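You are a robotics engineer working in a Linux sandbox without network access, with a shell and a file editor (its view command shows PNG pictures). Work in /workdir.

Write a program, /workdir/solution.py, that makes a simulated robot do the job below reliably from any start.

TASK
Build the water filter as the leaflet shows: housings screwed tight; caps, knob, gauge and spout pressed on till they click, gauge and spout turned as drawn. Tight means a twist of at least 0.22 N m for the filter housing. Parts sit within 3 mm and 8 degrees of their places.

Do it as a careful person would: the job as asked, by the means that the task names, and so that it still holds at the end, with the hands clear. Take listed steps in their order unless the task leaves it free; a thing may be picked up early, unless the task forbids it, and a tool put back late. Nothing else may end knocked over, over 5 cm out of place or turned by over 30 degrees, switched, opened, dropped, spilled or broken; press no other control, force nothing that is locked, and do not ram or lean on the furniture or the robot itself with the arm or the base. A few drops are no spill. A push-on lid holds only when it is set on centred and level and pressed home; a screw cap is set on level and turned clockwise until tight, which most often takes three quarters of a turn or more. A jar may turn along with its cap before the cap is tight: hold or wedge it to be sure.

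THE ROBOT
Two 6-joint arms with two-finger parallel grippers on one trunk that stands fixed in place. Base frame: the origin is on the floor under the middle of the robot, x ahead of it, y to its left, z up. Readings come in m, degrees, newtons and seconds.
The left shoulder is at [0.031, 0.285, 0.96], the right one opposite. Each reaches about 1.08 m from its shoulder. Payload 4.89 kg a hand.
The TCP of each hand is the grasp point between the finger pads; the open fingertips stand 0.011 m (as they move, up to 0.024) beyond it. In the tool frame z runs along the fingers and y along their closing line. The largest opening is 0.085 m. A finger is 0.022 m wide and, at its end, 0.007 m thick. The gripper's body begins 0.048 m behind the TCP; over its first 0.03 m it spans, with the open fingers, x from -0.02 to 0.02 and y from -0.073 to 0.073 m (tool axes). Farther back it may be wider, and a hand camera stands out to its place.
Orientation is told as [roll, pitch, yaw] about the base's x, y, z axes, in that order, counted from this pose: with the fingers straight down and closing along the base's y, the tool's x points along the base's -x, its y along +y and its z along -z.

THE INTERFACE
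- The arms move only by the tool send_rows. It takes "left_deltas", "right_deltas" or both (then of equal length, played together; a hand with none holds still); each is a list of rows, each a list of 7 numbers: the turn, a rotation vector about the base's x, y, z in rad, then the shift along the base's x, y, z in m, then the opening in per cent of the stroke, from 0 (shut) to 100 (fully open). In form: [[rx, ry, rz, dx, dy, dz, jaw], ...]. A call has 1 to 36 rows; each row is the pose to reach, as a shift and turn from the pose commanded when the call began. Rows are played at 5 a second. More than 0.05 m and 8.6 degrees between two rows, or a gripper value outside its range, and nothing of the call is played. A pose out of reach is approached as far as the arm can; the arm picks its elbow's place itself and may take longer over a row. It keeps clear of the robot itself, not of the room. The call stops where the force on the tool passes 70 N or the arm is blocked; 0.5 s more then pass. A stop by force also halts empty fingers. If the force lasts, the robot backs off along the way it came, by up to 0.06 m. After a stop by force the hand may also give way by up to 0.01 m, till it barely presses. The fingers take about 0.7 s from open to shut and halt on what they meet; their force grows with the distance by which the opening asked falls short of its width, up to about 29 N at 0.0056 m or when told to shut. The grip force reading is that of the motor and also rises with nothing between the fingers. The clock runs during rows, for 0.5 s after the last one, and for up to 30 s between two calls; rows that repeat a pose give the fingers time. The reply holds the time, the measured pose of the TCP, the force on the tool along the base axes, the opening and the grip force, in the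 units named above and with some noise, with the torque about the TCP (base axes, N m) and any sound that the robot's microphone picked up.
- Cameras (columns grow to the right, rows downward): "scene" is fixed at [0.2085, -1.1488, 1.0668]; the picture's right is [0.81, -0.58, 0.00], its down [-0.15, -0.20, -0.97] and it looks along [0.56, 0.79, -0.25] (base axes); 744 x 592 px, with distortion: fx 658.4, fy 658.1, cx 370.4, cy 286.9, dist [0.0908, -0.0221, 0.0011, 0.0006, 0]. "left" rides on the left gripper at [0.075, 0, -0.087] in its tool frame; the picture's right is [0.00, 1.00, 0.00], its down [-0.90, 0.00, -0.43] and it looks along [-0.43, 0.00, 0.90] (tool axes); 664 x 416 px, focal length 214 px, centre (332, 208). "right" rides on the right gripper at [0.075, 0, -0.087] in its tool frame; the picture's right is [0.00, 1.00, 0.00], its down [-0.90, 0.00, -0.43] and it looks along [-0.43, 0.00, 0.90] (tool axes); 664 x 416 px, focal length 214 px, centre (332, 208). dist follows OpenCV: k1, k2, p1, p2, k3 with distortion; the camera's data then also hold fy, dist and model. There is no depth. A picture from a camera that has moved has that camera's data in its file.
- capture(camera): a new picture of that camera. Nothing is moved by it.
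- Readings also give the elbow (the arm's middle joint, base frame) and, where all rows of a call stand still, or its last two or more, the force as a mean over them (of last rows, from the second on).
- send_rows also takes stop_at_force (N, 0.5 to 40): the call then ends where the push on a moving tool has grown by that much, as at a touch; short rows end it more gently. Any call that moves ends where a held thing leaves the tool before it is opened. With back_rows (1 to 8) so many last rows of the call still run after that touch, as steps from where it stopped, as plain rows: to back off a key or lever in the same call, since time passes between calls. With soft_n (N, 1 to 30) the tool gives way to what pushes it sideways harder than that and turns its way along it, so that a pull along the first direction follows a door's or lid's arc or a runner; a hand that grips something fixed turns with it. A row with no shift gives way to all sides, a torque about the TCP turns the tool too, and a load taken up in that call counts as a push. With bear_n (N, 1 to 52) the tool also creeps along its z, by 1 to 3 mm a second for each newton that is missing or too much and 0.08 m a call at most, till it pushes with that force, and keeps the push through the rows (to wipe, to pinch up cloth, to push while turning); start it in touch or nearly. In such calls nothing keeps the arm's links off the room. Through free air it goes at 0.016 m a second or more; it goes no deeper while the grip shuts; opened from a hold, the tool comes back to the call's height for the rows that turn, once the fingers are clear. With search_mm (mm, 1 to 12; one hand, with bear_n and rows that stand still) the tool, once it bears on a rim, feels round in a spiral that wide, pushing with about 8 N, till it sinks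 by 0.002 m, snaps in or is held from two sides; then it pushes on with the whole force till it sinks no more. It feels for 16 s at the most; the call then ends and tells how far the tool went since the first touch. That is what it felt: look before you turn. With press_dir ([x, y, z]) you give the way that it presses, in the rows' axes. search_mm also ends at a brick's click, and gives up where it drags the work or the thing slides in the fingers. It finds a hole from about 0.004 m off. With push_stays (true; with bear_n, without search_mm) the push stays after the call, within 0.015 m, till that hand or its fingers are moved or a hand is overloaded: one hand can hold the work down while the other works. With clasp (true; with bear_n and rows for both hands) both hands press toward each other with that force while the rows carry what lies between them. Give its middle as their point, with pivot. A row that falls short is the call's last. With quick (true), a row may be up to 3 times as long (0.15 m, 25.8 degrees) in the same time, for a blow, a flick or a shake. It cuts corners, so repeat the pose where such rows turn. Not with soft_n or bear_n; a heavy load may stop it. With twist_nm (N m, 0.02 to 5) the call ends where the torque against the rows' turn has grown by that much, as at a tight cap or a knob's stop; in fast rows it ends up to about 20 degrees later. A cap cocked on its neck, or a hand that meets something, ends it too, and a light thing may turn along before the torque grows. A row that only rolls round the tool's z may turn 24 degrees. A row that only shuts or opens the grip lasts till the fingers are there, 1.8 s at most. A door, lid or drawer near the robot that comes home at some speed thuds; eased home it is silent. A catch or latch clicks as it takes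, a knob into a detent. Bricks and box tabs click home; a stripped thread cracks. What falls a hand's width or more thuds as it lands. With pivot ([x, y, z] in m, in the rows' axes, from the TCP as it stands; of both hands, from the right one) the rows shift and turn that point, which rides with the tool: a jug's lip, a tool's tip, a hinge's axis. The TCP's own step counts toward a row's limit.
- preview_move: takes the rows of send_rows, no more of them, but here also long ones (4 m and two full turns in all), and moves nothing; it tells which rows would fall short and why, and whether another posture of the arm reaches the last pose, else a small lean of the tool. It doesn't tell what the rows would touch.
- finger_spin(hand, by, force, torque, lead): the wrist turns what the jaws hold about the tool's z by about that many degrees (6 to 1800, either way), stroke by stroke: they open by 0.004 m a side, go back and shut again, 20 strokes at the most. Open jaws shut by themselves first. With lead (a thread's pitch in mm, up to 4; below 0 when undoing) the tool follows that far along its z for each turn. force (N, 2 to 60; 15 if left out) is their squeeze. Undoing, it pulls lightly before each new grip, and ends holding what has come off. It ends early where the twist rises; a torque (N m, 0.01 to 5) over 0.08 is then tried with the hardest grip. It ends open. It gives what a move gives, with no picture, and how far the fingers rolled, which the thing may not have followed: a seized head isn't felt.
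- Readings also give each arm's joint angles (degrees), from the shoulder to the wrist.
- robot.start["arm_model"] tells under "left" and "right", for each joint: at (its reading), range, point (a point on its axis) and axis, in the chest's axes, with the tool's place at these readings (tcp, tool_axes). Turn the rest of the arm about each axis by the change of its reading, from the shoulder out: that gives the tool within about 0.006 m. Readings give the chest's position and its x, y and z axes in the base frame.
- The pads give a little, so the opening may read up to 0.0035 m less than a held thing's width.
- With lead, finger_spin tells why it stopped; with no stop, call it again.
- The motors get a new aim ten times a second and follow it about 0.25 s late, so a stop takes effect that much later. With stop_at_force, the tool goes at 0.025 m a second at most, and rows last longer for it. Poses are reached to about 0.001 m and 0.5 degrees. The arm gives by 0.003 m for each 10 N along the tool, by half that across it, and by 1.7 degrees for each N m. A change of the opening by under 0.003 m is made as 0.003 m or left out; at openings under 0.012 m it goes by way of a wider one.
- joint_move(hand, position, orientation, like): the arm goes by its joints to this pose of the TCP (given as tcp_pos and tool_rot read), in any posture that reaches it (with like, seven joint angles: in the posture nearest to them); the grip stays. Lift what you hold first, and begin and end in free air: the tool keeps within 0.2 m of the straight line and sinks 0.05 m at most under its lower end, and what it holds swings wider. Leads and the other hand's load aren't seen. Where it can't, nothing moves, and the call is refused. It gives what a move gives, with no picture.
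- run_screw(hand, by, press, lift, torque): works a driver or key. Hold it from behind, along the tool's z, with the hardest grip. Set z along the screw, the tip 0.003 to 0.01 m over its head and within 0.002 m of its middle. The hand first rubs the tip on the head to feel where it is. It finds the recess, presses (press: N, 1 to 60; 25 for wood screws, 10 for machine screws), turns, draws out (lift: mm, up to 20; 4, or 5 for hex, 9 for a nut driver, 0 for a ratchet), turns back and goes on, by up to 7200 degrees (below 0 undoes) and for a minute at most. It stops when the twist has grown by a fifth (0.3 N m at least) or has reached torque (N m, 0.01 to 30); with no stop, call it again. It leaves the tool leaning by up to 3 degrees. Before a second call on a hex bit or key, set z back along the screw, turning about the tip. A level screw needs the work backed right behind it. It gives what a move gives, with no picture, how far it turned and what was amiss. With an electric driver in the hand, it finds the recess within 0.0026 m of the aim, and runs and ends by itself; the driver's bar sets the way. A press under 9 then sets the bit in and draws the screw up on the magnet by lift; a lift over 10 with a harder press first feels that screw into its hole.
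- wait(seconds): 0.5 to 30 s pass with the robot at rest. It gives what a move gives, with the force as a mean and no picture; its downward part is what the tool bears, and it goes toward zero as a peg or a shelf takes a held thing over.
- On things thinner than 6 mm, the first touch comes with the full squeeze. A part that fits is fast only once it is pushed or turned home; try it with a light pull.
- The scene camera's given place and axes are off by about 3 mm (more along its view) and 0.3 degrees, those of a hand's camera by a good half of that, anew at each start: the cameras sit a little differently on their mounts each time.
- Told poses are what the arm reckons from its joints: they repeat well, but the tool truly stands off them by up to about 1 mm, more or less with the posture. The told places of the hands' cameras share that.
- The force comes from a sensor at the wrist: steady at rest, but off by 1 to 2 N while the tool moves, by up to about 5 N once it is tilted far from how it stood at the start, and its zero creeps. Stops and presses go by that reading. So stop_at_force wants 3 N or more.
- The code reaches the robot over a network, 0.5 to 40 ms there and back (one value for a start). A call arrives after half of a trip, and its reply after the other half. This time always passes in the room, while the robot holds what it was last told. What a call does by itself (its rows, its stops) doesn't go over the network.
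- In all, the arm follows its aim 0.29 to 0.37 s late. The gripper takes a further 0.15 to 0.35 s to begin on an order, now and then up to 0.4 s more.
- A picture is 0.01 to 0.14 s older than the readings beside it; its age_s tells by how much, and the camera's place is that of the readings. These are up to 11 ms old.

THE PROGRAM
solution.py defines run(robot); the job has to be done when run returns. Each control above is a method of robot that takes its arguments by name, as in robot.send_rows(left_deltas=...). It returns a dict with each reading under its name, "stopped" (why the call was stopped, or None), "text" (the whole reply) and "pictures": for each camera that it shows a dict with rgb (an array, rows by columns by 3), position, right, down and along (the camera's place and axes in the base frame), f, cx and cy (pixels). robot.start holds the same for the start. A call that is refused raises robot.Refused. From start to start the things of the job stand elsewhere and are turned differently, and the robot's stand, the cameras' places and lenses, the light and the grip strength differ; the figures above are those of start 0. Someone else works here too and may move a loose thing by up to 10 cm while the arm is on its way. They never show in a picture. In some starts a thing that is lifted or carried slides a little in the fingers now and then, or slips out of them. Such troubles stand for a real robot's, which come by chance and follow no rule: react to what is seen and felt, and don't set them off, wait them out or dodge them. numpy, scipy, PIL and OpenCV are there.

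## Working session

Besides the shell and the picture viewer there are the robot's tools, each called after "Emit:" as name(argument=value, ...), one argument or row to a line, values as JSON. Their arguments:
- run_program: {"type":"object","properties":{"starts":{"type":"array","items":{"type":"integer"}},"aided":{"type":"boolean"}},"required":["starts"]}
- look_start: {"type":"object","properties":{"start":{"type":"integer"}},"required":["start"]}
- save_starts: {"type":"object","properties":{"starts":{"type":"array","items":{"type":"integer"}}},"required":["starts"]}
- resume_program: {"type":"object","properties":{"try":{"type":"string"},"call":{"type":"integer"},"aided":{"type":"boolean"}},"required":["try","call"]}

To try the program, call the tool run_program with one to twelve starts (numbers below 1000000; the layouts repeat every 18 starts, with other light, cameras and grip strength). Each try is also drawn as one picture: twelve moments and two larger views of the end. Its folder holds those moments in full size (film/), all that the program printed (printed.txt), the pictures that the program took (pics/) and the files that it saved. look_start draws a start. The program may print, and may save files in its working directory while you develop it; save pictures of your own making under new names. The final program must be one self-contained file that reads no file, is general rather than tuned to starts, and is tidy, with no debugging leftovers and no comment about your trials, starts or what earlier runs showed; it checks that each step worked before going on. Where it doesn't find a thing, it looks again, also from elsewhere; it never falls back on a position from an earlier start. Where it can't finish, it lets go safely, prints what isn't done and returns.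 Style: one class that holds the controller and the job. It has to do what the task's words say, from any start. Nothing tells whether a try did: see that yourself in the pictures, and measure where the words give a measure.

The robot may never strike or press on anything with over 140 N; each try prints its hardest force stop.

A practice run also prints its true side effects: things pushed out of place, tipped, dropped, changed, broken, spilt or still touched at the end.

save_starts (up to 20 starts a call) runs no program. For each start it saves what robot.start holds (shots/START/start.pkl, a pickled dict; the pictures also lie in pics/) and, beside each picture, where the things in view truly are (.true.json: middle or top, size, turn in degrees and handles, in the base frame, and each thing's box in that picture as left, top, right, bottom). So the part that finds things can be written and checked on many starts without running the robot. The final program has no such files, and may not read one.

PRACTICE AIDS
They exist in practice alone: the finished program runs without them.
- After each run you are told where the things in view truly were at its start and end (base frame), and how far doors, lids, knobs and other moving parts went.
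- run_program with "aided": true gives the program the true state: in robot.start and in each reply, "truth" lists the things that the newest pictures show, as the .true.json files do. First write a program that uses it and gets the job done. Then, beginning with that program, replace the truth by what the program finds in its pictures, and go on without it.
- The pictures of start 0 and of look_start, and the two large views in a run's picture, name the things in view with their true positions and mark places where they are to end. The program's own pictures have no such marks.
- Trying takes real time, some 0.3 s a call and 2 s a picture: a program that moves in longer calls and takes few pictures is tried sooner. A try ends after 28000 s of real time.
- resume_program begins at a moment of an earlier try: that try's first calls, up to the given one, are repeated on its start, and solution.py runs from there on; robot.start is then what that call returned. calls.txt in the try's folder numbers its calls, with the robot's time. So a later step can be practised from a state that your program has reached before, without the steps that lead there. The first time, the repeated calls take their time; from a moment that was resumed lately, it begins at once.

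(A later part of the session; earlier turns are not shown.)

Emit:
run_program(
  starts=[2021,2023,2025,2027,2029,2031,2018,2030,2016,2022,2024,2033],
)

```text
start 2021: the program ran to its end; ended at 1191 s after 560 calls; force stops 0; side effects: none; picture: runs/028_start2021/film.png
truly, at the start (base frame, m): water filter base middle [0.706, -0.098, 0.736], turned -86.0 degrees; seal ring middle [0.608, -0.526, 0.728], turned 0.0 degrees; sediment cartridge middle [0.668, 0.24, 0.764], turned 180.0 degrees; centring ring middle [0.6, 0.326, 0.724], turned 180.0 degrees; seal ring middle [0.608, -0.44, 0.728], turned 0.0 degrees; carbon cartridge middle [0.668, 0.154, 0.764], turned 180.0 degrees; centring ring middle [0.6, 0.24, 0.724], turned 180.0 degrees; seal ring middle [0.608, -0.354, 0.728], turned 0.0 degrees; mineral cartridge middle [0.668, 0.326, 0.764], turned 180.0 degrees; centring ring middle [0.6, 0.154, 0.724], turned 180.0 degrees; drip tray middle [0.752, -0.45, 0.73], turned 0.0 degrees; drip grid middle [0.665, -0.594, 0.727], turned 92.0 degrees; filter housing middle [0.748, 0.326, 0.771], turned 180.0 degrees; drain cap middle [0.68, -0.445, 0.727], turned 0.0 degrees; filter housing middle [0.748, 0.24, 0.771], turned 180.0 degrees; drain cap middle [0.696, -0.507, 0.727], turned 71.0 degrees
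truly, at the end (base frame, m): water filter base middle [0.707, -0.098, 0.736], turned -87.0 degrees; seal ring middle [0.737, -0.121, 0.74], turned -94.0 degrees; sediment cartridge middle [0.727, 0.043, 0.783], turned -177.0 degrees; centring ring middle [0.727, 0.042, 0.821], turned -177.0 degrees; seal ring middle [0.732, -0.039, 0.74], turned -95.0 degrees; carbon cartridge middle [0.731, -0.039, 0.783], turned -177.0 degrees; centring ring middle [0.732, -0.039, 0.821], turned -177.0 degrees; seal ring middle [0.727, 0.043, 0.74], turned -95.0 degrees; mineral cartridge middle [0.737, -0.121, 0.783], turned -177.0 degrees; centring ring middle [0.738, -0.121, 0.821], turned -177.0 degrees; drip tray middle [0.686, -0.234, 0.749], turned -86.0 degrees; drip grid middle [0.686, -0.234, 0.759], turned 94.0 degrees; filter housing middle [0.727, 0.043, 0.795], turned 177.0 degrees; drain cap middle [0.657, 0.039, 0.747], turned -86.0 degrees; filter housing middle [0.732, -0.039, 0.795], turned 147.0 degrees; drain cap middle [0.662, -0.043, 0.747], turned 35.0 degrees
The water filter is built.

start 2023: the program ran to its end; ended at 1241 s after 582 calls; force stops 0; side effects: none; picture: runs/028_start2023/film.png
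truly, at the start (base frame, m): water filter base middle [0.732, 0.053, 0.736], turned -93.0 degrees; seal ring middle [0.658, -0.376, 0.728], turned 0.0 degrees; sediment cartridge middle [0.706, 0.406, 0.764], turned -179.0 degrees; centring ring middle [0.637, 0.491, 0.724], turned -179.0 degrees; seal ring middle [0.658, -0.29, 0.728], turned 0.0 degrees; carbon cartridge middle [0.708, 0.32, 0.764], turned -179.0 degrees; centring ring middle [0.638, 0.405, 0.724], turned -179.0 degrees; seal ring middle [0.658, -0.204, 0.728], turned 0.0 degrees; mineral cartridge middle [0.705, 0.492, 0.764], turned -179.0 degrees; centring ring middle [0.64, 0.319, 0.724], turned -179.0 degrees; drip tray middle [0.802, -0.3, 0.73], turned 0.0 degrees; drip grid middle [0.771, -0.41, 0.736], turned -1.0 degrees; filter housing middle [0.785, 0.494, 0.771], turned -179.0 degrees; drain cap middle [0.73, -0.295, 0.727], turned 0.0 degrees; filter housing middle [0.786, 0.408, 0.771], turned -179.0 degrees; drain cap middle [0.815, -0.486, 0.719], turned -6.0 degrees
truly, at the end (base frame, m): water filter base middle [0.731, 0.052, 0.736], turned -93.0 degrees; seal ring middle [0.758, 0.026, 0.74], turned -93.0 degrees; sediment cartridge middle [0.767, 0.19, 0.783], turned 178.0 degrees; centring ring middle [0.768, 0.191, 0.821], turned 178.0 degrees; seal ring middle [0.763, 0.11, 0.74], turned -93.0 degrees; carbon cartridge middle [0.763, 0.109, 0.783], turned 177.0 degrees; centring ring middle [0.763, 0.108, 0.821], turned 177.0 degrees; seal ring middle [0.767, 0.191, 0.74], turned -94.0 degrees; mineral cartridge middle [0.758, 0.027, 0.783], turned 177.0 degrees; centring ring middle [0.758, 0.028, 0.821], turned 177.0 degrees; drip tray middle [0.695, -0.08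, 0.749], turned -93.0 degrees; drip grid middle [0.695, -0.081, 0.759], turned 87.0 degrees; filter housing middle [0.767, 0.191, 0.795], turned 171.0 degrees; drain cap middle [0.697, 0.194, 0.747], turned -11.0 degrees; filter housing middle [0.762, 0.109, 0.795], turned -160.0 degrees; drain cap middle [0.692, 0.113, 0.747], turned 32.0 degrees
gauge: it has slid too far in the fingers.
The water filter is built.

start 2025: the program ran to its end; ended at 1265 s after 576 calls; force stops 0; side effects: none; picture: runs/028_start2025/film.png
truly, at the start (base frame, m): water filter base middle [0.697, 0.004, 0.736], turned -88.0 degrees; seal ring middle [0.619, -0.413, 0.728], turned -1.0 degrees; sediment cartridge middle [0.659, 0.367, 0.764], turned -175.0 degrees; centring ring middle [0.583, 0.446, 0.724], turned -175.0 degrees; seal ring middle [0.621, -0.327, 0.728], turned -1.0 degrees; carbon cartridge middle [0.668, 0.282, 0.764], turned -175.0 degrees; centring ring middle [0.592, 0.361, 0.724], turned -175.0 degrees; seal ring middle [0.622, -0.241, 0.728], turned -1.0 degrees; mineral cartridge middle [0.651, 0.453, 0.764], turned -175.0 degrees; centring ring middle [0.6, 0.275, 0.724], turned -175.0 degrees; drip tray middle [0.764, -0.34, 0.73], turned -1.0 degrees; drip grid middle [0.656, -0.52, 0.727], turned 105.0 degrees; filter housing middle [0.731, 0.46, 0.771], turned -175.0 degrees; drain cap middle [0.693, -0.334, 0.727], turned -1.0 degrees; filter housing middle [0.739, 0.375, 0.771], turned -175.0 degrees; drain cap middle [0.548, -0.463, 0.719], turned 1.0 degrees
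truly, at the end (base frame, m): water filter base middle [0.695, 0.003, 0.736], turned -88.0 degrees; seal ring middle [0.724, -0.019, 0.74], turned -89.0 degrees; sediment cartridge middle [0.717, 0.144, 0.783], turned -172.0 degrees; centring ring middle [0.718, 0.144, 0.821], turned -172.0 degrees; seal ring middle [0.72, 0.061, 0.74], turned -89.0 degrees; carbon cartridge middle [0.72, 0.062, 0.783], turned -172.0 degrees; centring ring middle [0.72, 0.062, 0.821], turned -172.0 degrees; seal ring middle [0.717, 0.145, 0.74], turned -88.0 degrees; mineral cartridge middle [0.724, -0.02, 0.783], turned -171.0 degrees; centring ring middle [0.724, -0.02, 0.821], turned -172.0 degrees; drip tray middle [0.671, -0.133, 0.749], turned -88.0 degrees; drip grid middle [0.671, -0.133, 0.759], turned 92.0 degrees; filter housing middle [0.717, 0.144, 0.795], turned -179.0 degrees; drain cap middle [0.647, 0.141, 0.747], turned -76.0 degrees; filter housing middle [0.721, 0.062, 0.795], turned 161.0 degrees; drain cap middle [0.651, 0.059, 0.747], turned -37.0 degrees
housing 2: it slipped out of the fingers.
The water filter is built.

start 2027: the program ran to its end; ended at 1200 s after 561 calls; force stops 0; side effects: none; picture: runs/028_start2027/film.png
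truly, at the start (base frame, m): water filter base middle [0.726, -0.154, 0.736], turned -85.0 degrees; seal ring middle [0.658, -0.576, 0.728], turned 0.0 degrees; sediment cartridge middle [0.714, 0.183, 0.764], turned 177.0 degrees; centring ring middle [0.651, 0.273, 0.724], turned 177.0 degrees; seal ring middle [0.658, -0.49, 0.728], turned 0.0 degrees; carbon cartridge middle [0.709, 0.097, 0.764], turned 177.0 degrees; centring ring middle [0.646, 0.187, 0.724], turned 177.0 degrees; seal ring middle [0.658, -0.404, 0.728], turned 0.0 degrees; mineral cartridge middle [0.718, 0.269, 0.764], turned 177.0 degrees; centring ring middle [0.641, 0.101, 0.724], turned 177.0 degrees; drip tray middle [0.802, -0.5, 0.73], turned 0.0 degrees; drip grid middle [0.807, -0.704, 0.727], turned -109.0 degrees; filter housing middle [0.798, 0.264, 0.771], turned 177.0 degrees; drain cap middle [0.73, -0.495, 0.727], turned 0.0 degrees; filter housing middle [0.793, 0.178, 0.771], turned 177.0 degrees; drain cap middle [0.724, -0.676, 0.719], turned -138.0 degrees
truly, at the end (base frame, m): water filter base middle [0.726, -0.155, 0.736], turned -85.0 degrees; seal ring middle [0.756, -0.176, 0.74], turned -94.0 degrees; sediment cartridge middle [0.743, -0.013, 0.783], turned -179.0 degrees; centring ring middle [0.743, -0.013, 0.821], turned 171.0 degrees; seal ring middle [0.749, -0.094, 0.74], turned -93.0 degrees; carbon cartridge middle [0.749, -0.095, 0.783], turned -179.0 degrees; centring ring middle [0.749, -0.094, 0.821], turned 171.0 degrees; seal ring middle [0.743, -0.014, 0.74], turned -93.0 degrees; mineral cartridge middle [0.756, -0.176, 0.783], turned 171.0 degrees; centring ring middle [0.756, -0.176, 0.821], turned 172.0 degrees; drip tray middle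 [0.708, -0.292, 0.749], turned -85.0 degrees; drip grid middle [0.708, -0.291, 0.759], turned -85.0 degrees; filter housing middle [0.742, -0.013, 0.795], turned 175.0 degrees; drain cap middle [0.672, -0.019, 0.747], turned -75.0 degrees; filter housing middle [0.749, -0.095, 0.795], turned 144.0 degrees; drain cap middle [0.679, -0.101, 0.747], turned -175.0 degrees
The water filter is built.

start 2029: the program ran to its end; ended at 1230 s after 577 calls; force stops 0; side effects: none; picture: runs/028_start2029/film.png
truly, at the start (base frame, m): water filter base middle [0.78, -0.114, 0.736], turned -89.0 degrees; seal ring middle [0.708, -0.526, 0.728], turned 0.0 degrees; sediment cartridge middle [0.752, 0.249, 0.764], turned 179.0 degrees; centring ring middle [0.686, 0.336, 0.724], turned 179.0 degrees; seal ring middle [0.708, -0.44, 0.728], turned 0.0 degrees; carbon cartridge middle [0.751, 0.163, 0.764], turned 179.0 degrees; centring ring middle [0.684, 0.25, 0.724], turned 179.0 degrees; seal ring middle [0.708, -0.354, 0.728], turned 0.0 degrees; mineral cartridge middle [0.754, 0.335, 0.764], turned 179.0 degrees; centring ring middle [0.683, 0.164, 0.724], turned 179.0 degrees; drip tray middle [0.852, -0.45, 0.73], turned 0.0 degrees; drip grid middle [0.862, -0.64, 0.727], turned 151.0 degrees; filter housing middle [0.834, 0.333, 0.771], turned 179.0 degrees; drain cap middle [0.78, -0.445, 0.727], turned 0.0 degrees; filter housing middle [0.832, 0.247, 0.771], turned 179.0 degrees; drain cap middle [0.779, -0.633, 0.719], turned -82.0 degrees
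truly, at the end (base frame, m): water filter base middle [0.779, -0.114, 0.736], turned -89.0 degrees; seal ring middle [0.808, -0.139, 0.74], turned -91.0 degrees; sediment cartridge middle [0.807, 0.026, 0.783], turned 179.0 degrees; centring ring middle [0.807, 0.026, 0.821], turned 179.0 degrees; seal ring middle [0.808, -0.055, 0.74], turned -90.0 degrees; carbon cartridge middle [0.807, -0.056, 0.783], turned 179.0 degrees; centring ring middle [0.808, -0.056, 0.821], turned 179.0 degrees; seal ring middle [0.807, 0.026, 0.74], turned -86.0 degrees; mineral cartridge middle [0.808, -0.138, 0.783], turned 179.0 degrees; centring ring middle [0.808, -0.137, 0.821], turned -180.0 degrees; drip tray middle [0.752, -0.249, 0.749], turned -89.0 degrees; drip grid middle [0.751, -0.248, 0.759], turned 91.0 degrees; filter housing middle [0.806, 0.026, 0.795], turned 153.0 degrees; drain cap middle [0.736, 0.026, 0.747], turned -90.0 degrees; filter housing middle [0.807, -0.056, 0.795], turned 143.0 degrees; drain cap middle [0.737, -0.056, 0.747], turned -120.0 degrees
housing 1: it slipped out of the fingers.
The water filter is built.

start 2031: the program ran to its end; ended at 1265 s after 580 calls; force stops 0; side effects: none; picture: runs/028_start2031/film.png
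truly, at the start (base frame, m): water filter base middle [0.735, -0.158, 0.736], turned -89.0 degrees; seal ring middle [0.608, -0.576, 0.728], turned 0.0 degrees; sediment cartridge middle [0.668, 0.203, 0.764], turned 177.0 degrees; centring ring middle [0.605, 0.293, 0.724], turned 177.0 degrees; seal ring middle [0.608, -0.49, 0.728], turned 0.0 degrees; carbon cartridge middle [0.663, 0.117, 0.764], turned 177.0 degrees; centring ring middle [0.6, 0.207, 0.724], turned 177.0 degrees; seal ring middle [0.608, -0.404, 0.728], turned 0.0 degrees; mineral cartridge middle [0.672, 0.289, 0.764], turned 177.0 degrees; centring ring middle [0.595, 0.121, 0.724], turned 177.0 degrees; drip tray middle [0.752, -0.5, 0.73], turned 0.0 degrees; drip grid middle [0.679, -0.551, 0.736], turned -89.0 degrees; filter housing middle [0.752, 0.285, 0.771], turned 177.0 degrees; drain cap middle [0.68, -0.495, 0.727], turned 0.0 degrees; filter housing middle [0.748, 0.199, 0.771], turned 177.0 degrees; drain cap middle [0.679, -0.659, 0.718], turned 31.0 degrees
truly, at the end (base frame, m): water filter base middle [0.736, -0.158, 0.736], turned -89.0 degrees; seal ring middle [0.765, -0.182, 0.74], turned -89.0 degrees; sediment cartridge middle [0.762, -0.017, 0.783], turned 178.0 degrees; centring ring middle [0.762, -0.018, 0.821], turned 178.0 degrees; seal ring middle [0.762, -0.098, 0.74], turned -90.0 degrees; carbon cartridge middle [0.763, -0.1, 0.783], turned 178.0 degrees; centring ring middle [0.763, -0.099, 0.821], turned 178.0 degrees; seal ring middle [0.761, -0.016, 0.74], turned -89.0 degrees; mineral cartridge middle [0.764, -0.181, 0.783], turned 178.0 degrees; centring ring middle [0.765, -0.181, 0.821], turned 178.0 degrees; drip tray middle [0.709,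 -0.293, 0.749], turned -90.0 degrees; drip grid middle [0.71, -0.294, 0.759], turned -90.0 degrees; filter housing middle [0.761, -0.017, 0.795], turned 170.0 degrees; drain cap middle [0.691, -0.019, 0.747], turned -110.0 degrees; filter housing middle [0.763, -0.099, 0.795], turned 141.0 degrees; drain cap middle [0.693, -0.101, 0.747], turned 171.0 degrees
The water filter is built.

start 2018: the program ran to its end; ended at 1288 s after 593 calls; force stops 0; side effects: none; picture: runs/028_start2018/film.png
truly, at the start (base frame, m): water filter base middle [0.864, -0.106, 0.736], turned -92.0 degrees; seal ring middle [0.758, -0.526, 0.728], turned 0.0 degrees; sediment cartridge middle [0.815, 0.257, 0.764], turned 179.0 degrees; centring ring middle [0.748, 0.344, 0.724], turned 179.0 degrees; seal ring middle [0.758, -0.44, 0.728], turned 0.0 degrees; carbon cartridge middle [0.814, 0.171, 0.764], turned 179.0 degrees; centring ring middle [0.747, 0.258, 0.724], turned 179.0 degrees; seal ring middle [0.758, -0.354, 0.728], turned 0.0 degrees; mineral cartridge middle [0.816, 0.343, 0.764], turned 179.0 degrees; centring ring middle [0.746, 0.172, 0.724], turned 179.0 degrees; drip tray middle [0.902, -0.45, 0.73], turned 0.0 degrees; drip grid middle [0.847, -0.564, 0.736], turned -94.0 degrees; filter housing middle [0.896, 0.342, 0.771], turned 179.0 degrees; drain cap middle [0.83, -0.445, 0.727], turned 0.0 degrees; filter housing middle [0.895, 0.256, 0.771], turned 179.0 degrees; drain cap middle [0.791, -0.628, 0.719], turned 172.0 degrees
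truly, at the end (base frame, m): water filter base middle [0.861, -0.105, 0.736], turned -93.0 degrees; seal ring middle [0.888, -0.132, 0.74], turned -97.0 degrees; sediment cartridge middle [0.896, 0.033, 0.783], turned 167.0 degrees; seal ring middle [0.892, -0.048, 0.74], turned -38.0 degrees; carbon cartridge middle [0.892, -0.049, 0.783], turned 177.0 degrees; centring ring middle [0.892, -0.049, 0.821], turned 177.0 degrees; mineral cartridge middle [0.888, -0.13, 0.783], turned 168.0 degrees; centring ring middle [0.887, -0.131, 0.821], turned 177.0 degrees; drip tray middle [0.825, -0.239, 0.749], turned -92.0 degrees; drip grid middle [0.825, -0.238, 0.759], turned -92.0 degrees; filter housing middle [0.896, 0.033, 0.795], turned 169.0 degrees; drain cap middle [0.826, 0.037, 0.747], turned -12.0 degrees; filter housing middle [0.892, -0.049, 0.795], turned 129.0 degrees; drain cap middle [0.822, -0.045, 0.747], turned -150.0 degrees; filter housing middle [0.888, -0.131, 0.795], turned 129.0 degrees; drain cap middle [0.818, -0.127, 0.747], turned 37.0 degrees
The water filter is built.

start 2030: the program ran to its end; ended at 1128 s after 539 calls; force stops 0; side effects: none; picture: runs/028_start2030/film.png
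truly, at the start (base frame, m): water filter base middle [0.755, -0.086, 0.736], turned -90.0 degrees; seal ring middle [0.636, -0.503, 0.728], turned -3.0 degrees; sediment cartridge middle [0.707, 0.254, 0.764], turned 174.0 degrees; centring ring middle [0.648, 0.347, 0.724], turned 174.0 degrees; seal ring middle [0.641, -0.417, 0.728], turned -3.0 degrees; carbon cartridge middle [0.698, 0.169, 0.764], turned 174.0 degrees; centring ring middle [0.639, 0.261, 0.724], turned 174.0 degrees; seal ring middle [0.645, -0.331, 0.728], turned -3.0 degrees; mineral cartridge middle [0.715, 0.34, 0.764], turned 174.0 degrees; centring ring middle [0.631, 0.176, 0.724], turned 174.0 degrees; drip tray middle [0.784, -0.434, 0.73], turned -3.0 degrees; drip grid middle [0.726, -0.623, 0.727], turned -2.0 degrees; filter housing middle [0.795, 0.332, 0.771], turned 174.0 degrees; drain cap middle [0.712, -0.426, 0.727], turned -3.0 degrees; filter housing middle [0.786, 0.247, 0.771], turned 174.0 degrees; drain cap middle [0.652, -0.595, 0.719], turned 100.0 degrees
truly, at the end (base frame, m): water filter base middle [0.755, -0.086, 0.736], turned -90.0 degrees; seal ring middle [0.784, -0.11, 0.74], turned 89.0 degrees; sediment cartridge middle [0.784, 0.054, 0.783], turned 174.0 degrees; centring ring middle [0.784, 0.053, 0.821], turned 174.0 degrees; seal ring middle [0.784, -0.029, 0.74], turned -90.0 degrees; carbon cartridge middle [0.783, -0.028, 0.783], turned 174.0 degrees; centring ring middle [0.784, -0.028, 0.821], turned 174.0 degrees; seal ring middle [0.783, 0.055, 0.74], turned -91.0 degrees; mineral cartridge middle [0.784, -0.11, 0.783], turned 174.0 degrees; centring ring middle [0.784, -0.111, 0.821], turned 174.0 degrees; drip tray middle [0.726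, -0.221, 0.749], turned -90.0 degrees; drip grid middle [0.726, -0.221, 0.759], turned -90.0 degrees; filter housing middle [0.783, 0.054, 0.795], turned 168.0 degrees; drain cap middle [0.713, 0.054, 0.747], turned -78.0 degrees; filter housing middle [0.783, -0.028, 0.795], turned 138.0 degrees; drain cap middle [0.713, -0.028, 0.747], turned 63.0 degrees
The water filter is built.

start 2016: the program ran to its end; ended at 1218 s after 600 calls; force stops 0; side effects: none; picture: runs/028_start2016/film.png
truly, at the start (base frame, m): water filter base middle [0.767, -0.091, 0.736], turned -93.0 degrees; seal ring middle [0.681, -0.522, 0.728], turned 5.0 degrees; sediment cartridge middle [0.695, 0.246, 0.764], turned -179.0 degrees; centring ring middle [0.626, 0.331, 0.724], turned -179.0 degrees; seal ring middle [0.674, -0.436, 0.728], turned 5.0 degrees; carbon cartridge middle [0.697, 0.16, 0.764], turned -179.0 degrees; centring ring middle [0.627, 0.245, 0.724], turned -179.0 degrees; seal ring middle [0.667, -0.35, 0.728], turned 5.0 degrees; mineral cartridge middle [0.694, 0.332, 0.764], turned -179.0 degrees; centring ring middle [0.629, 0.159, 0.724], turned -179.0 degrees; drip tray middle [0.818, -0.434, 0.73], turned 5.0 degrees; drip grid middle [0.732, -0.636, 0.727], turned -147.0 degrees; filter housing middle [0.774, 0.333, 0.771], turned -179.0 degrees; drain cap middle [0.746, -0.435, 0.727], turned 5.0 degrees; filter housing middle [0.775, 0.247, 0.771], turned -179.0 degrees; drain cap middle [0.647, -0.594, 0.719], turned -175.0 degrees
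truly, at the end (base frame, m): water filter base middle [0.766, -0.09, 0.736], turned -92.0 degrees; seal ring middle [0.794, -0.115, 0.74], turned 93.0 degrees; sediment cartridge middle [0.801, 0.049, 0.783], turned -174.0 degrees; centring ring middle [0.8, 0.048, 0.821], turned -173.0 degrees; seal ring middle [0.797, -0.032, 0.74], turned 86.0 degrees; carbon cartridge middle [0.797, -0.034, 0.783], turned 178.0 degrees; centring ring middle [0.798, -0.034, 0.821], turned 178.0 degrees; seal ring middle [0.801, 0.048, 0.74], turned 87.0 degrees; mineral cartridge middle [0.794, -0.115, 0.783], turned 178.0 degrees; centring ring middle [0.793, -0.115, 0.821], turned 179.0 degrees; drip tray middle [0.732, -0.223, 0.749], turned -93.0 degrees; drip grid middle [0.732, -0.223, 0.759], turned -94.0 degrees; filter housing middle [0.8, 0.049, 0.795], turned 172.0 degrees; drain cap middle [0.731, 0.052, 0.747], turned -5.0 degrees; filter housing middle [0.797, -0.033, 0.795], turned -159.0 degrees; drain cap middle [0.727, -0.03, 0.747], turned -128.0 degrees
The water filter is built.

start 2022: the program ran to its end; ended at 1178 s after 541 calls; force stops 0; side effects: none; picture: runs/028_start2022/film.png
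truly, at the start (base frame, m): water filter base middle [0.798, -0.061, 0.736], turned -93.0 degrees; seal ring middle [0.708, -0.476, 0.728], turned 0.0 degrees; sediment cartridge middle [0.763, 0.289, 0.764], turned -176.0 degrees; centring ring middle [0.689, 0.37, 0.724], turned -176.0 degrees; seal ring middle [0.708, -0.39, 0.728], turned 0.0 degrees; carbon cartridge middle [0.769, 0.203, 0.764], turned -176.0 degrees; centring ring middle [0.695, 0.284, 0.724], turned -176.0 degrees; seal ring middle [0.708, -0.304, 0.728], turned 0.0 degrees; mineral cartridge middle [0.757, 0.375, 0.764], turned -176.0 degrees; centring ring middle [0.701, 0.199, 0.724], turned -176.0 degrees; drip tray middle [0.852, -0.4, 0.73], turned 0.0 degrees; drip grid middle [0.812, -0.604, 0.727], turned -154.0 degrees; filter housing middle [0.837, 0.38, 0.771], turned -176.0 degrees; drain cap middle [0.78, -0.395, 0.727], turned 0.0 degrees; filter housing middle [0.843, 0.294, 0.771], turned -176.0 degrees; drain cap middle [0.875, -0.574, 0.719], turned -84.0 degrees
truly, at the end (base frame, m): water filter base middle [0.798, -0.061, 0.736], turned -93.0 degrees; seal ring middle [0.825, -0.085, 0.74], turned -94.0 degrees; sediment cartridge middle [0.834, 0.078, 0.783], turned -179.0 degrees; centring ring middle [0.834, 0.077, 0.821], turned -179.0 degrees; seal ring middle [0.829, -0.005, 0.74], turned -92.0 degrees; carbon cartridge middle [0.829, -0.004, 0.783], turned -178.0 degrees; centring ring middle [0.83, -0.004, 0.821], turned -179.0 degrees; seal ring middle [0.833, 0.078, 0.74], turned -13.0 degrees; mineral cartridge middle [0.825, -0.087, 0.783], turned -179.0 degrees; centring ring middle [0.825, -0.086, 0.821], turned -179.0 degrees; drip tray middle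 [0.763, -0.195, 0.749], turned -93.0 degrees; drip grid middle [0.763, -0.194, 0.759], turned -95.0 degrees; filter housing middle [0.833, 0.078, 0.795], turned 173.0 degrees; drain cap middle [0.763, 0.081, 0.747], turned -13.0 degrees; filter housing middle [0.829, -0.004, 0.795], turned -156.0 degrees; drain cap middle [0.759, -0.001, 0.747], turned -46.0 degrees
The water filter is built.

start 2024: the program ran to its end; ended at 1162 s after 496 calls; force stops 0; side effects: none; picture: runs/028_start2024/film.png
truly, at the start (base frame, m): water filter base middle [0.682, -0.106, 0.736], turned -95.0 degrees; seal ring middle [0.601, -0.525, 0.728], turned 1.0 degrees; sediment cartridge middle [0.662, 0.263, 0.764], turned -174.0 degrees; centring ring middle [0.585, 0.341, 0.724], turned -174.0 degrees; seal ring middle [0.6, -0.44, 0.728], turned 1.0 degrees; carbon cartridge middle [0.671, 0.177, 0.764], turned -174.0 degrees; centring ring middle [0.594, 0.255, 0.724], turned -174.0 degrees; seal ring middle [0.599, -0.354, 0.728], turned 1.0 degrees; mineral cartridge middle [0.652, 0.348, 0.764], turned -174.0 degrees; centring ring middle [0.603, 0.17, 0.724], turned -174.0 degrees; drip tray middle [0.744, -0.448, 0.73], turned 1.0 degrees; drip grid middle [0.736, -0.62, 0.727], turned 116.0 degrees; filter housing middle [0.732, 0.357, 0.771], turned -174.0 degrees; drain cap middle [0.672, -0.444, 0.727], turned 1.0 degrees; filter housing middle [0.741, 0.271, 0.771], turned -174.0 degrees; drain cap middle [0.616, -0.603, 0.719], turned -108.0 degrees
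truly, at the end (base frame, m): water filter base middle [0.685, -0.121, 0.736], turned -97.0 degrees; seal ring middle [0.71, -0.148, 0.74], turned 93.0 degrees; sediment cartridge middle [0.731, 0.013, 0.783], turned -168.0 degrees; centring ring middle [0.731, 0.013, 0.821], turned -164.0 degrees; seal ring middle [0.72, -0.067, 0.74], turned 89.0 degrees; carbon cartridge middle [0.72, -0.068, 0.783], turned -171.0 degrees; centring ring middle [0.72, -0.068, 0.821], turned -171.0 degrees; seal ring middle [0.73, 0.013, 0.74], turned 92.0 degrees; mineral cartridge middle [0.71, -0.149, 0.783], turned -168.0 degrees; centring ring middle [0.711, -0.149, 0.821], turned -171.0 degrees; drip tray middle [0.744, -0.448, 0.73], turned 1.0 degrees; drip grid middle [0.736, -0.62, 0.727], turned 116.0 degrees; filter housing middle [0.677, 0.107, 0.753], turned -84.0 degrees; drain cap middle [0.672, -0.444, 0.727], turned 1.0 degrees; filter housing middle [0.753, 0.095, 0.751], turned -152.0 degrees; drain cap middle [0.616, -0.603, 0.719], turned -108.0 degrees
mineral cartridge: it slipped out of the fingers.
housing 1: it slipped out of the fingers.
Stopped: the housing 1 was not found.
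Not done: housing 1, housing 2, housing 3, white cap, black cap, blue cap, gauge, knob, drip tray, drip grid, spout.

start 2033: the program ran to its end; ended at 1351 s after 591 calls; force stops 0; side effects: none; picture: runs/028_start2033/film.png
truly, at the start (base frame, m): water filter base middle [0.701, -0.012, 0.736], turned -91.0 degrees; seal ring middle [0.628, -0.432, 0.728], turned -1.0 degrees; sediment cartridge middle [0.649, 0.356, 0.764], turned -178.0 degrees; centring ring middle [0.578, 0.44, 0.724], turned -178.0 degrees; seal ring middle [0.629, -0.346, 0.728], turned -1.0 degrees; carbon cartridge middle [0.651, 0.27, 0.764], turned -178.0 degrees; centring ring middle [0.581, 0.354, 0.724], turned -178.0 degrees; seal ring middle [0.63, -0.26, 0.728], turned -1.0 degrees; mineral cartridge middle [0.646, 0.442, 0.764], turned -178.0 degrees; centring ring middle [0.583, 0.268, 0.724], turned -178.0 degrees; drip tray middle [0.773, -0.358, 0.73], turned -1.0 degrees; drip grid middle [0.759, -0.5, 0.732], turned -12.0 degrees; filter housing middle [0.726, 0.444, 0.771], turned -178.0 degrees; drain cap middle [0.701, -0.352, 0.727], turned -1.0 degrees; filter housing middle [0.729, 0.358, 0.771], turned -178.0 degrees; drain cap middle [0.546, -0.37, 0.719], turned 149.0 degrees
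truly, at the end (base frame, m): water filter base middle [0.701, -0.011, 0.736], turned -91.0 degrees; seal ring middle [0.728, -0.034, 0.74], turned -91.0 degrees; sediment cartridge middle [0.732, 0.129, 0.783], turned -179.0 degrees; centring ring middle [0.732, 0.129, 0.821], turned -179.0 degrees; seal ring middle [0.73, 0.048, 0.74], turned -92.0 degrees; carbon cartridge middle [0.731, 0.047, 0.783], turned -180.0 degrees; centring ring middle [0.731, 0.047, 0.821], turned -179.0 degrees; seal ring middle [0.731, 0.129, 0.74], turned -91.0 degrees; mineral cartridge middle [0.729, -0.035, 0.783], turned -179.0 degrees; centring ring middle [0.729, -0.035, 0.821], turned -179.0 degrees; drip tray middle [0.67, -0.145, 0.749], turned -91.0 degrees; drip grid middle [0.67, -0.145, 0.759], turned -92.0 degrees; filter housing middle [0.732, 0.128, 0.795], turned 174.0 degrees; drain cap middle [0.662, 0.13, 0.747], turned 0.0 degrees; filter housing middle [0.73, 0.046, 0.795], turned -156.0 degrees; drain cap middle [0.66, 0.048, 0.747], turned -172.0 degrees
The water filter is built.
```

View /workdir/runs/028_start2024/film.png

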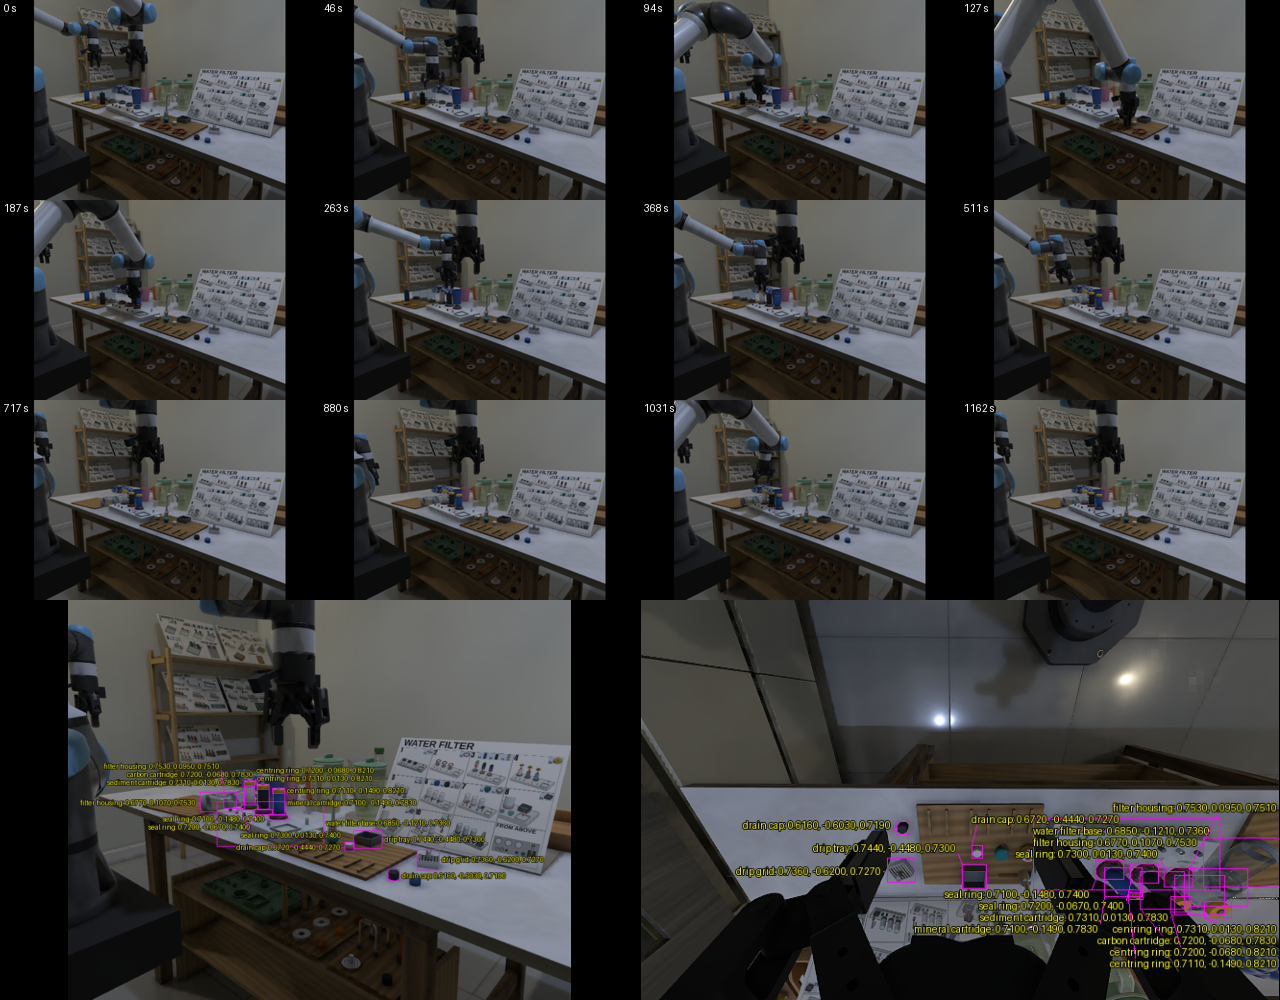

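```bash
cd /workdir; ls runs/028_start2024 runs/028_start2024/film; ls runs/028_start2024/pics | wc -l; grep -n "left the tool\|thud" runs/028_start2024/calls.txt | cut -c1-250; sed -n 1,5p runs/028_start2024/calls.txt | cut -c1-200
```

```text
runs/028_start2024:
calls.txt
film
film.png
pics
printed.txt
solution.py

runs/028_start2024/film:
00_0s.png
01_46s.png
02_94s.png
03_127s.png
04_187s.png
05_263s.png
06_368s.png
07_511s.png
08_717s.png
09_880s.png
10_1031s.png
11_1162s.png
368
1 2.2 s send_rows
2 2.3 s capture
3 4.2 s send_rows
4 4.2 s capture
5 6.3 s send_rows
```

```bash
cd /workdir && cat > pv.py <<'EOF'
import sys,glob,cv2,numpy as np
r='runs/'+sys.argv[1];ts=[float(l.split()[1]) for l in open(r+'/calls.txt') if 'capture' in l]
fs=sorted((x for x in glob.glob(r+'/pics/*.png') if '/000_' not in x),key=lambda x:int(x.split('/')[-1].split('_')[0]))
t0,t1=map(float,sys.argv[2:4]);I=[(t,f) for t,f in zip(ts,fs) if t0<=t<=t1][::int(sys.argv[4]) if len(sys.argv)>4 else 1][:9];ims=[]
for t,f in I:
    im=(255*(cv2.imread(f)/255.)**.6).astype(np.uint8)[:340,60:604];cv2.putText(im,'%.0f'%t,(5,20),0,.7,(0,255,255),2);ims.append(im)
while len(ims)%3: ims.append(ims[0]*0)
cv2.imwrite('m.png',np.vstack([np.hstack(ims[i:i+3]) for i in range(0,len(ims),3)]));print([t for t,f in I])
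EOF
python3 pv.py 028_start2024 425 520; awk '$2>425 && $2<480' runs/028_start2024/calls.txt | tr '\n' ';'
```

```text
[440.2, 444.1, 450.9, 455.4, 464.3, 476.8, 481.1, 485.4, 510.6]
245 425.2 s send_rows;246 428.1 s send_rows;247 430.3 s send_rows;248 431.7 s send_rows;249 433.6 s send_rows;250 436.6 s send_rows;251 440.2 s send_rows;252 440.2 s capture;253 444.1 s send_rows;254 444.1 s capture;255 450.9 s send_rows;256 450.9 s capture;257 455.4 s send_rows;258 455.4 s capture;259 459.9 s send_rows;260 464.3 s send_rows;261 464.3 s capture;262 472.4 s send_rows;263 476.8 s send_rows;264 476.8 s capture;
```

View /workdir/m.png

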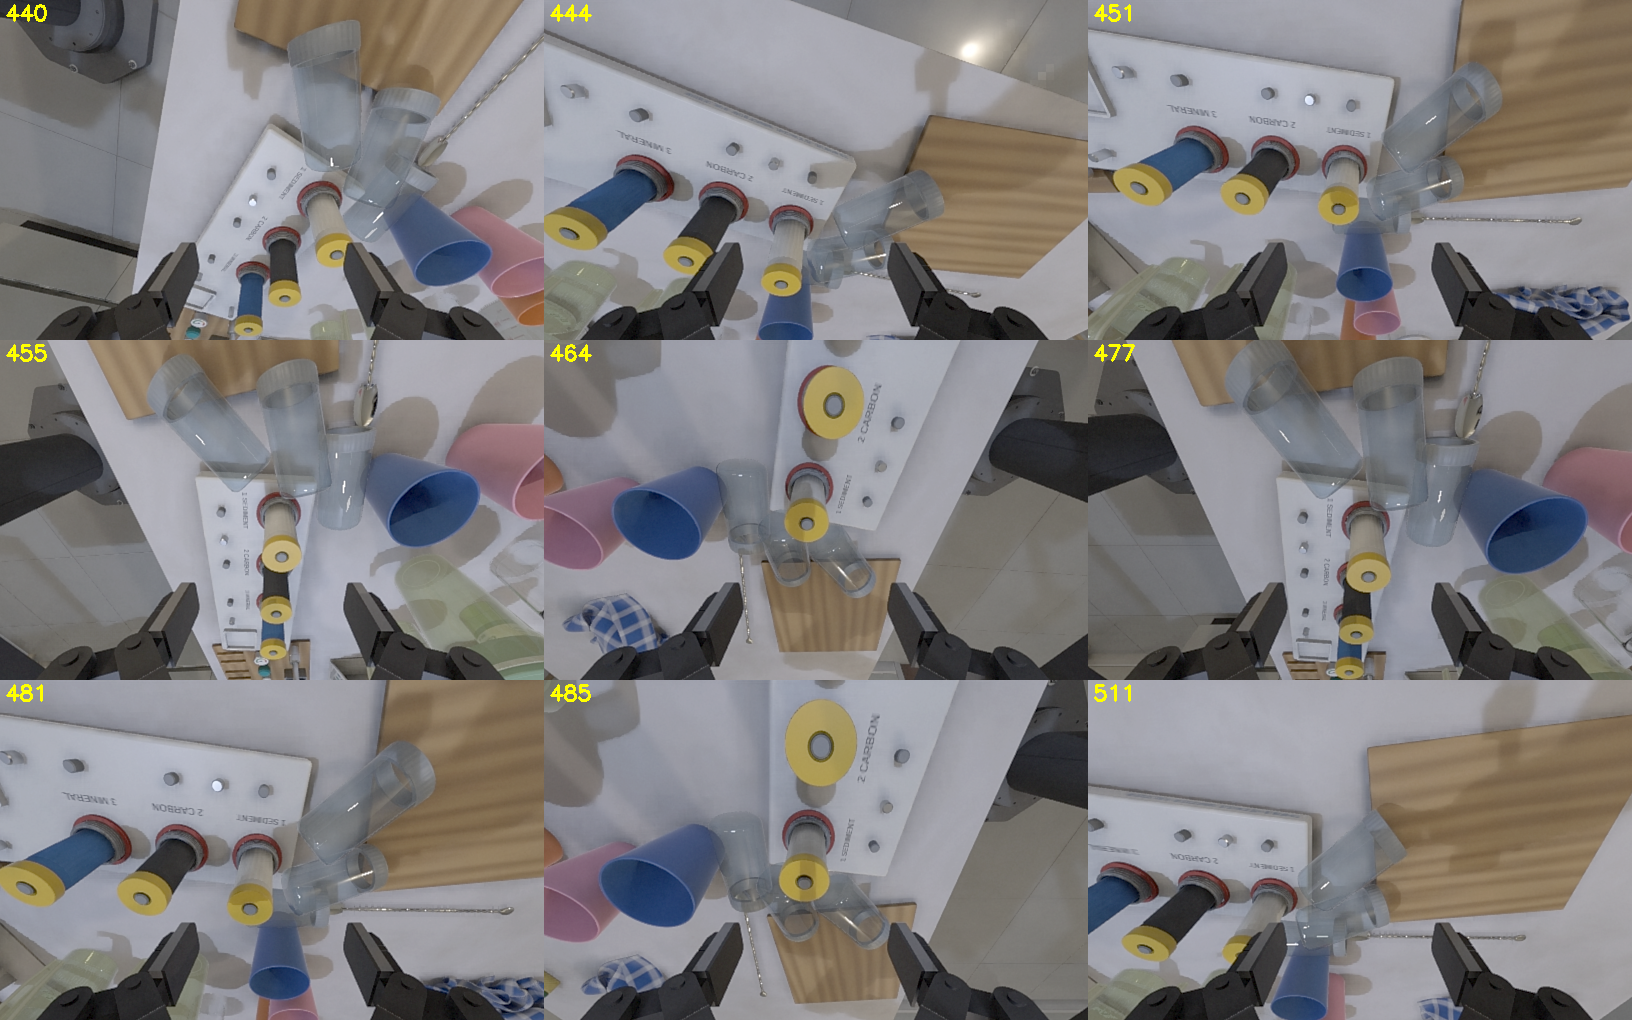

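```bash
cd /workdir && cat t30.py; python3 t30.py 02 2>&1 | tail -40 | cut -c1-200; cat t24.py | head -30
```

```text
import glob,re,collections,sys
car=collections.Counter();sl=collections.Counter()
for f in sorted(glob.glob('/workdir/runs/%s*/log.txt'%(sys.argv[1] if len(sys.argv)>1 else ''))):
    cur='x';L=open(f).read().split('\n');out=[]
    for i,l in enumerate(L):
        if '== ' in l: cur=l.split('== ')[1].strip() or 'x'
        key=(cur.strip(' 123').split() or ['x'])[-1]
        if ' plan ' in l: car[key]+=1
        if 'left the tool' in l and not any('INJECT' in x for x in L[i:i+2]):
            m=re.search(r'row \d+',l);out.append('DROP %s t=%s %s'%(cur,l.split()[0],m and m.group(0)));sl[key]+=1
        m=re.search(r'in hand \[(.*)\] ([\d.]+) deg',l)
        if m:
            v=list(map(float,m.group(1).split()))
            if max(map(abs,v))>2.5: out.append('slide %s t=%s %s %s'%(cur,l.split()[0],v,m.group(2)))
    if out: print(f.split('/')[-2],' | '.join(out)[:330])
print(car,sl)
020_start4 slide black cap t=122.8 [-8.0, -0.0, 9.6] 0.7
020_start6 slide gauge t=190.4 [-7.7, -0.3, 10.4] 5.0 | slide gauge t=296.2 [-3.9, -0.1, 5.7] 1.8
022_start15 slide drip tray t=530.6 [2.6, 0.1, 7.1] 0.8 | slide drip tray t=553.4 [7.7, -0.0, 11.7] 0.2 | slide drip tray t=586.7 [4.7, -0.1, 6.3] 0.2 | slide drip tray t=675.4 [8.4, 0.0, -2.4] 25.0 |
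023_start9 slide housing 2 t=839.0 [0.8, 0.4, 3.2] 1.1
024_start1011 DROP seal 2 t=116.6 row 8
024_start1022 slide seal 1 t=89.8 [-1.7, 0.3, 6.1] 0.1 | DROP seal 2 t=120.5 row 16 | DROP seal 2 t=177.1 row 12
024_start1024 DROP housing 1 t=340.8 row 5 | slide drip tray t=1256.8 [2.1, -0.1, 4.7] 1.5
025_start0 DROP drip grid t=234.3 row 9
025_start1011 slide drip tray t=182.7 [0.6, 0.1, 3.9] 1.0
025_start9 slide seal 1 t=90.0 [-2.5, 0.3, 3.3] 0.2
026_start1010 DROP seal 1 t=121.5 row 3 | DROP seal 1 t=183.1 row 4 | DROP seal 1 t=207.3 row 3
026_start41 DROP seal 3 t=442.0 row 4
Counter({'seal': 165, 'cap': 95, 'cartridge': 89, 'spout': 60, 'ring': 58, 'tray': 50, 'housing': 49, 'grid': 31, 'gauge': 30, 'knob': 19}) Counter({'seal': 7, 'housing': 1, 'grid': 1})
from H import *
os.chdir('tmpd')
def tryit(r,t,name,n=4):
    print('--',r,name)
    k,v=KV(r,t);B=BLD(r,k);p=[p for p in B.parts if p.name==name][0];B.inspect=lambda p:[]
    if p.kind is SEAL and tilt(p.pose)>90: p.pose=p.pose@pose(.005*UP,pitch=180)
    print(middle(p.kind,p.pose)*1000,round(tilt(p.pose)),round(heading(p.pose)),'can',B.can_grip(p))
    for n in range(n):
        t0=time.time();plan=B.plan(p,p.pose,B.entry_pose(p),True)
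        if plan: B.tell(p,p.pose,B.entry_pose(p),plan);break
        B.pick=lambda *a:None
        def sd(part,goal): part.pose=goal
        B.set_down=sd
        try: B.rearrange(p,[])
        except RuntimeError as e: print(e);break
C=[('023_start5',140,'seal 1'),('023_start5',498,'seal 2'),('023_start2',174,'seal 2'),('023_start6',144,'seal 1'),('023_start6',530,'seal 2'),('023_start10',180,'seal 1'),('023_start8',149,'sediment cartridge'),('023_start14',822,'housing 2')]
if __name__=='__main__':
  for c in C[int(sys.argv[1])::2]: tryit(*c)
```

```bash
cd /workdir && cat > endv.py <<'EOF'
import sys,glob,cv2,numpy as np
ims=[]
for r in sorted(glob.glob('runs/%s_*'%sys.argv[1])):
    fs=sorted((x for x in glob.glob(r+'/pics/*.png') if '/000_' not in x),key=lambda x:int(x.split('/')[-1].split('_')[0]))
    im=cv2.imread(fs[-1]);im=(255*(im/255.)**.6).astype(np.uint8)[20:300,120:620];cv2.putText(im,r[-4:],(5,20),0,.7,(0,255,255),2);ims.append(im)
while len(ims)%3: ims.append(ims[0]*0)
cv2.imwrite('m.png',np.vstack([np.hstack(ims[i:i+3]) for i in range(0,len(ims),3)]))
EOF
python3 endv.py 028
```

```text
(no output)
```

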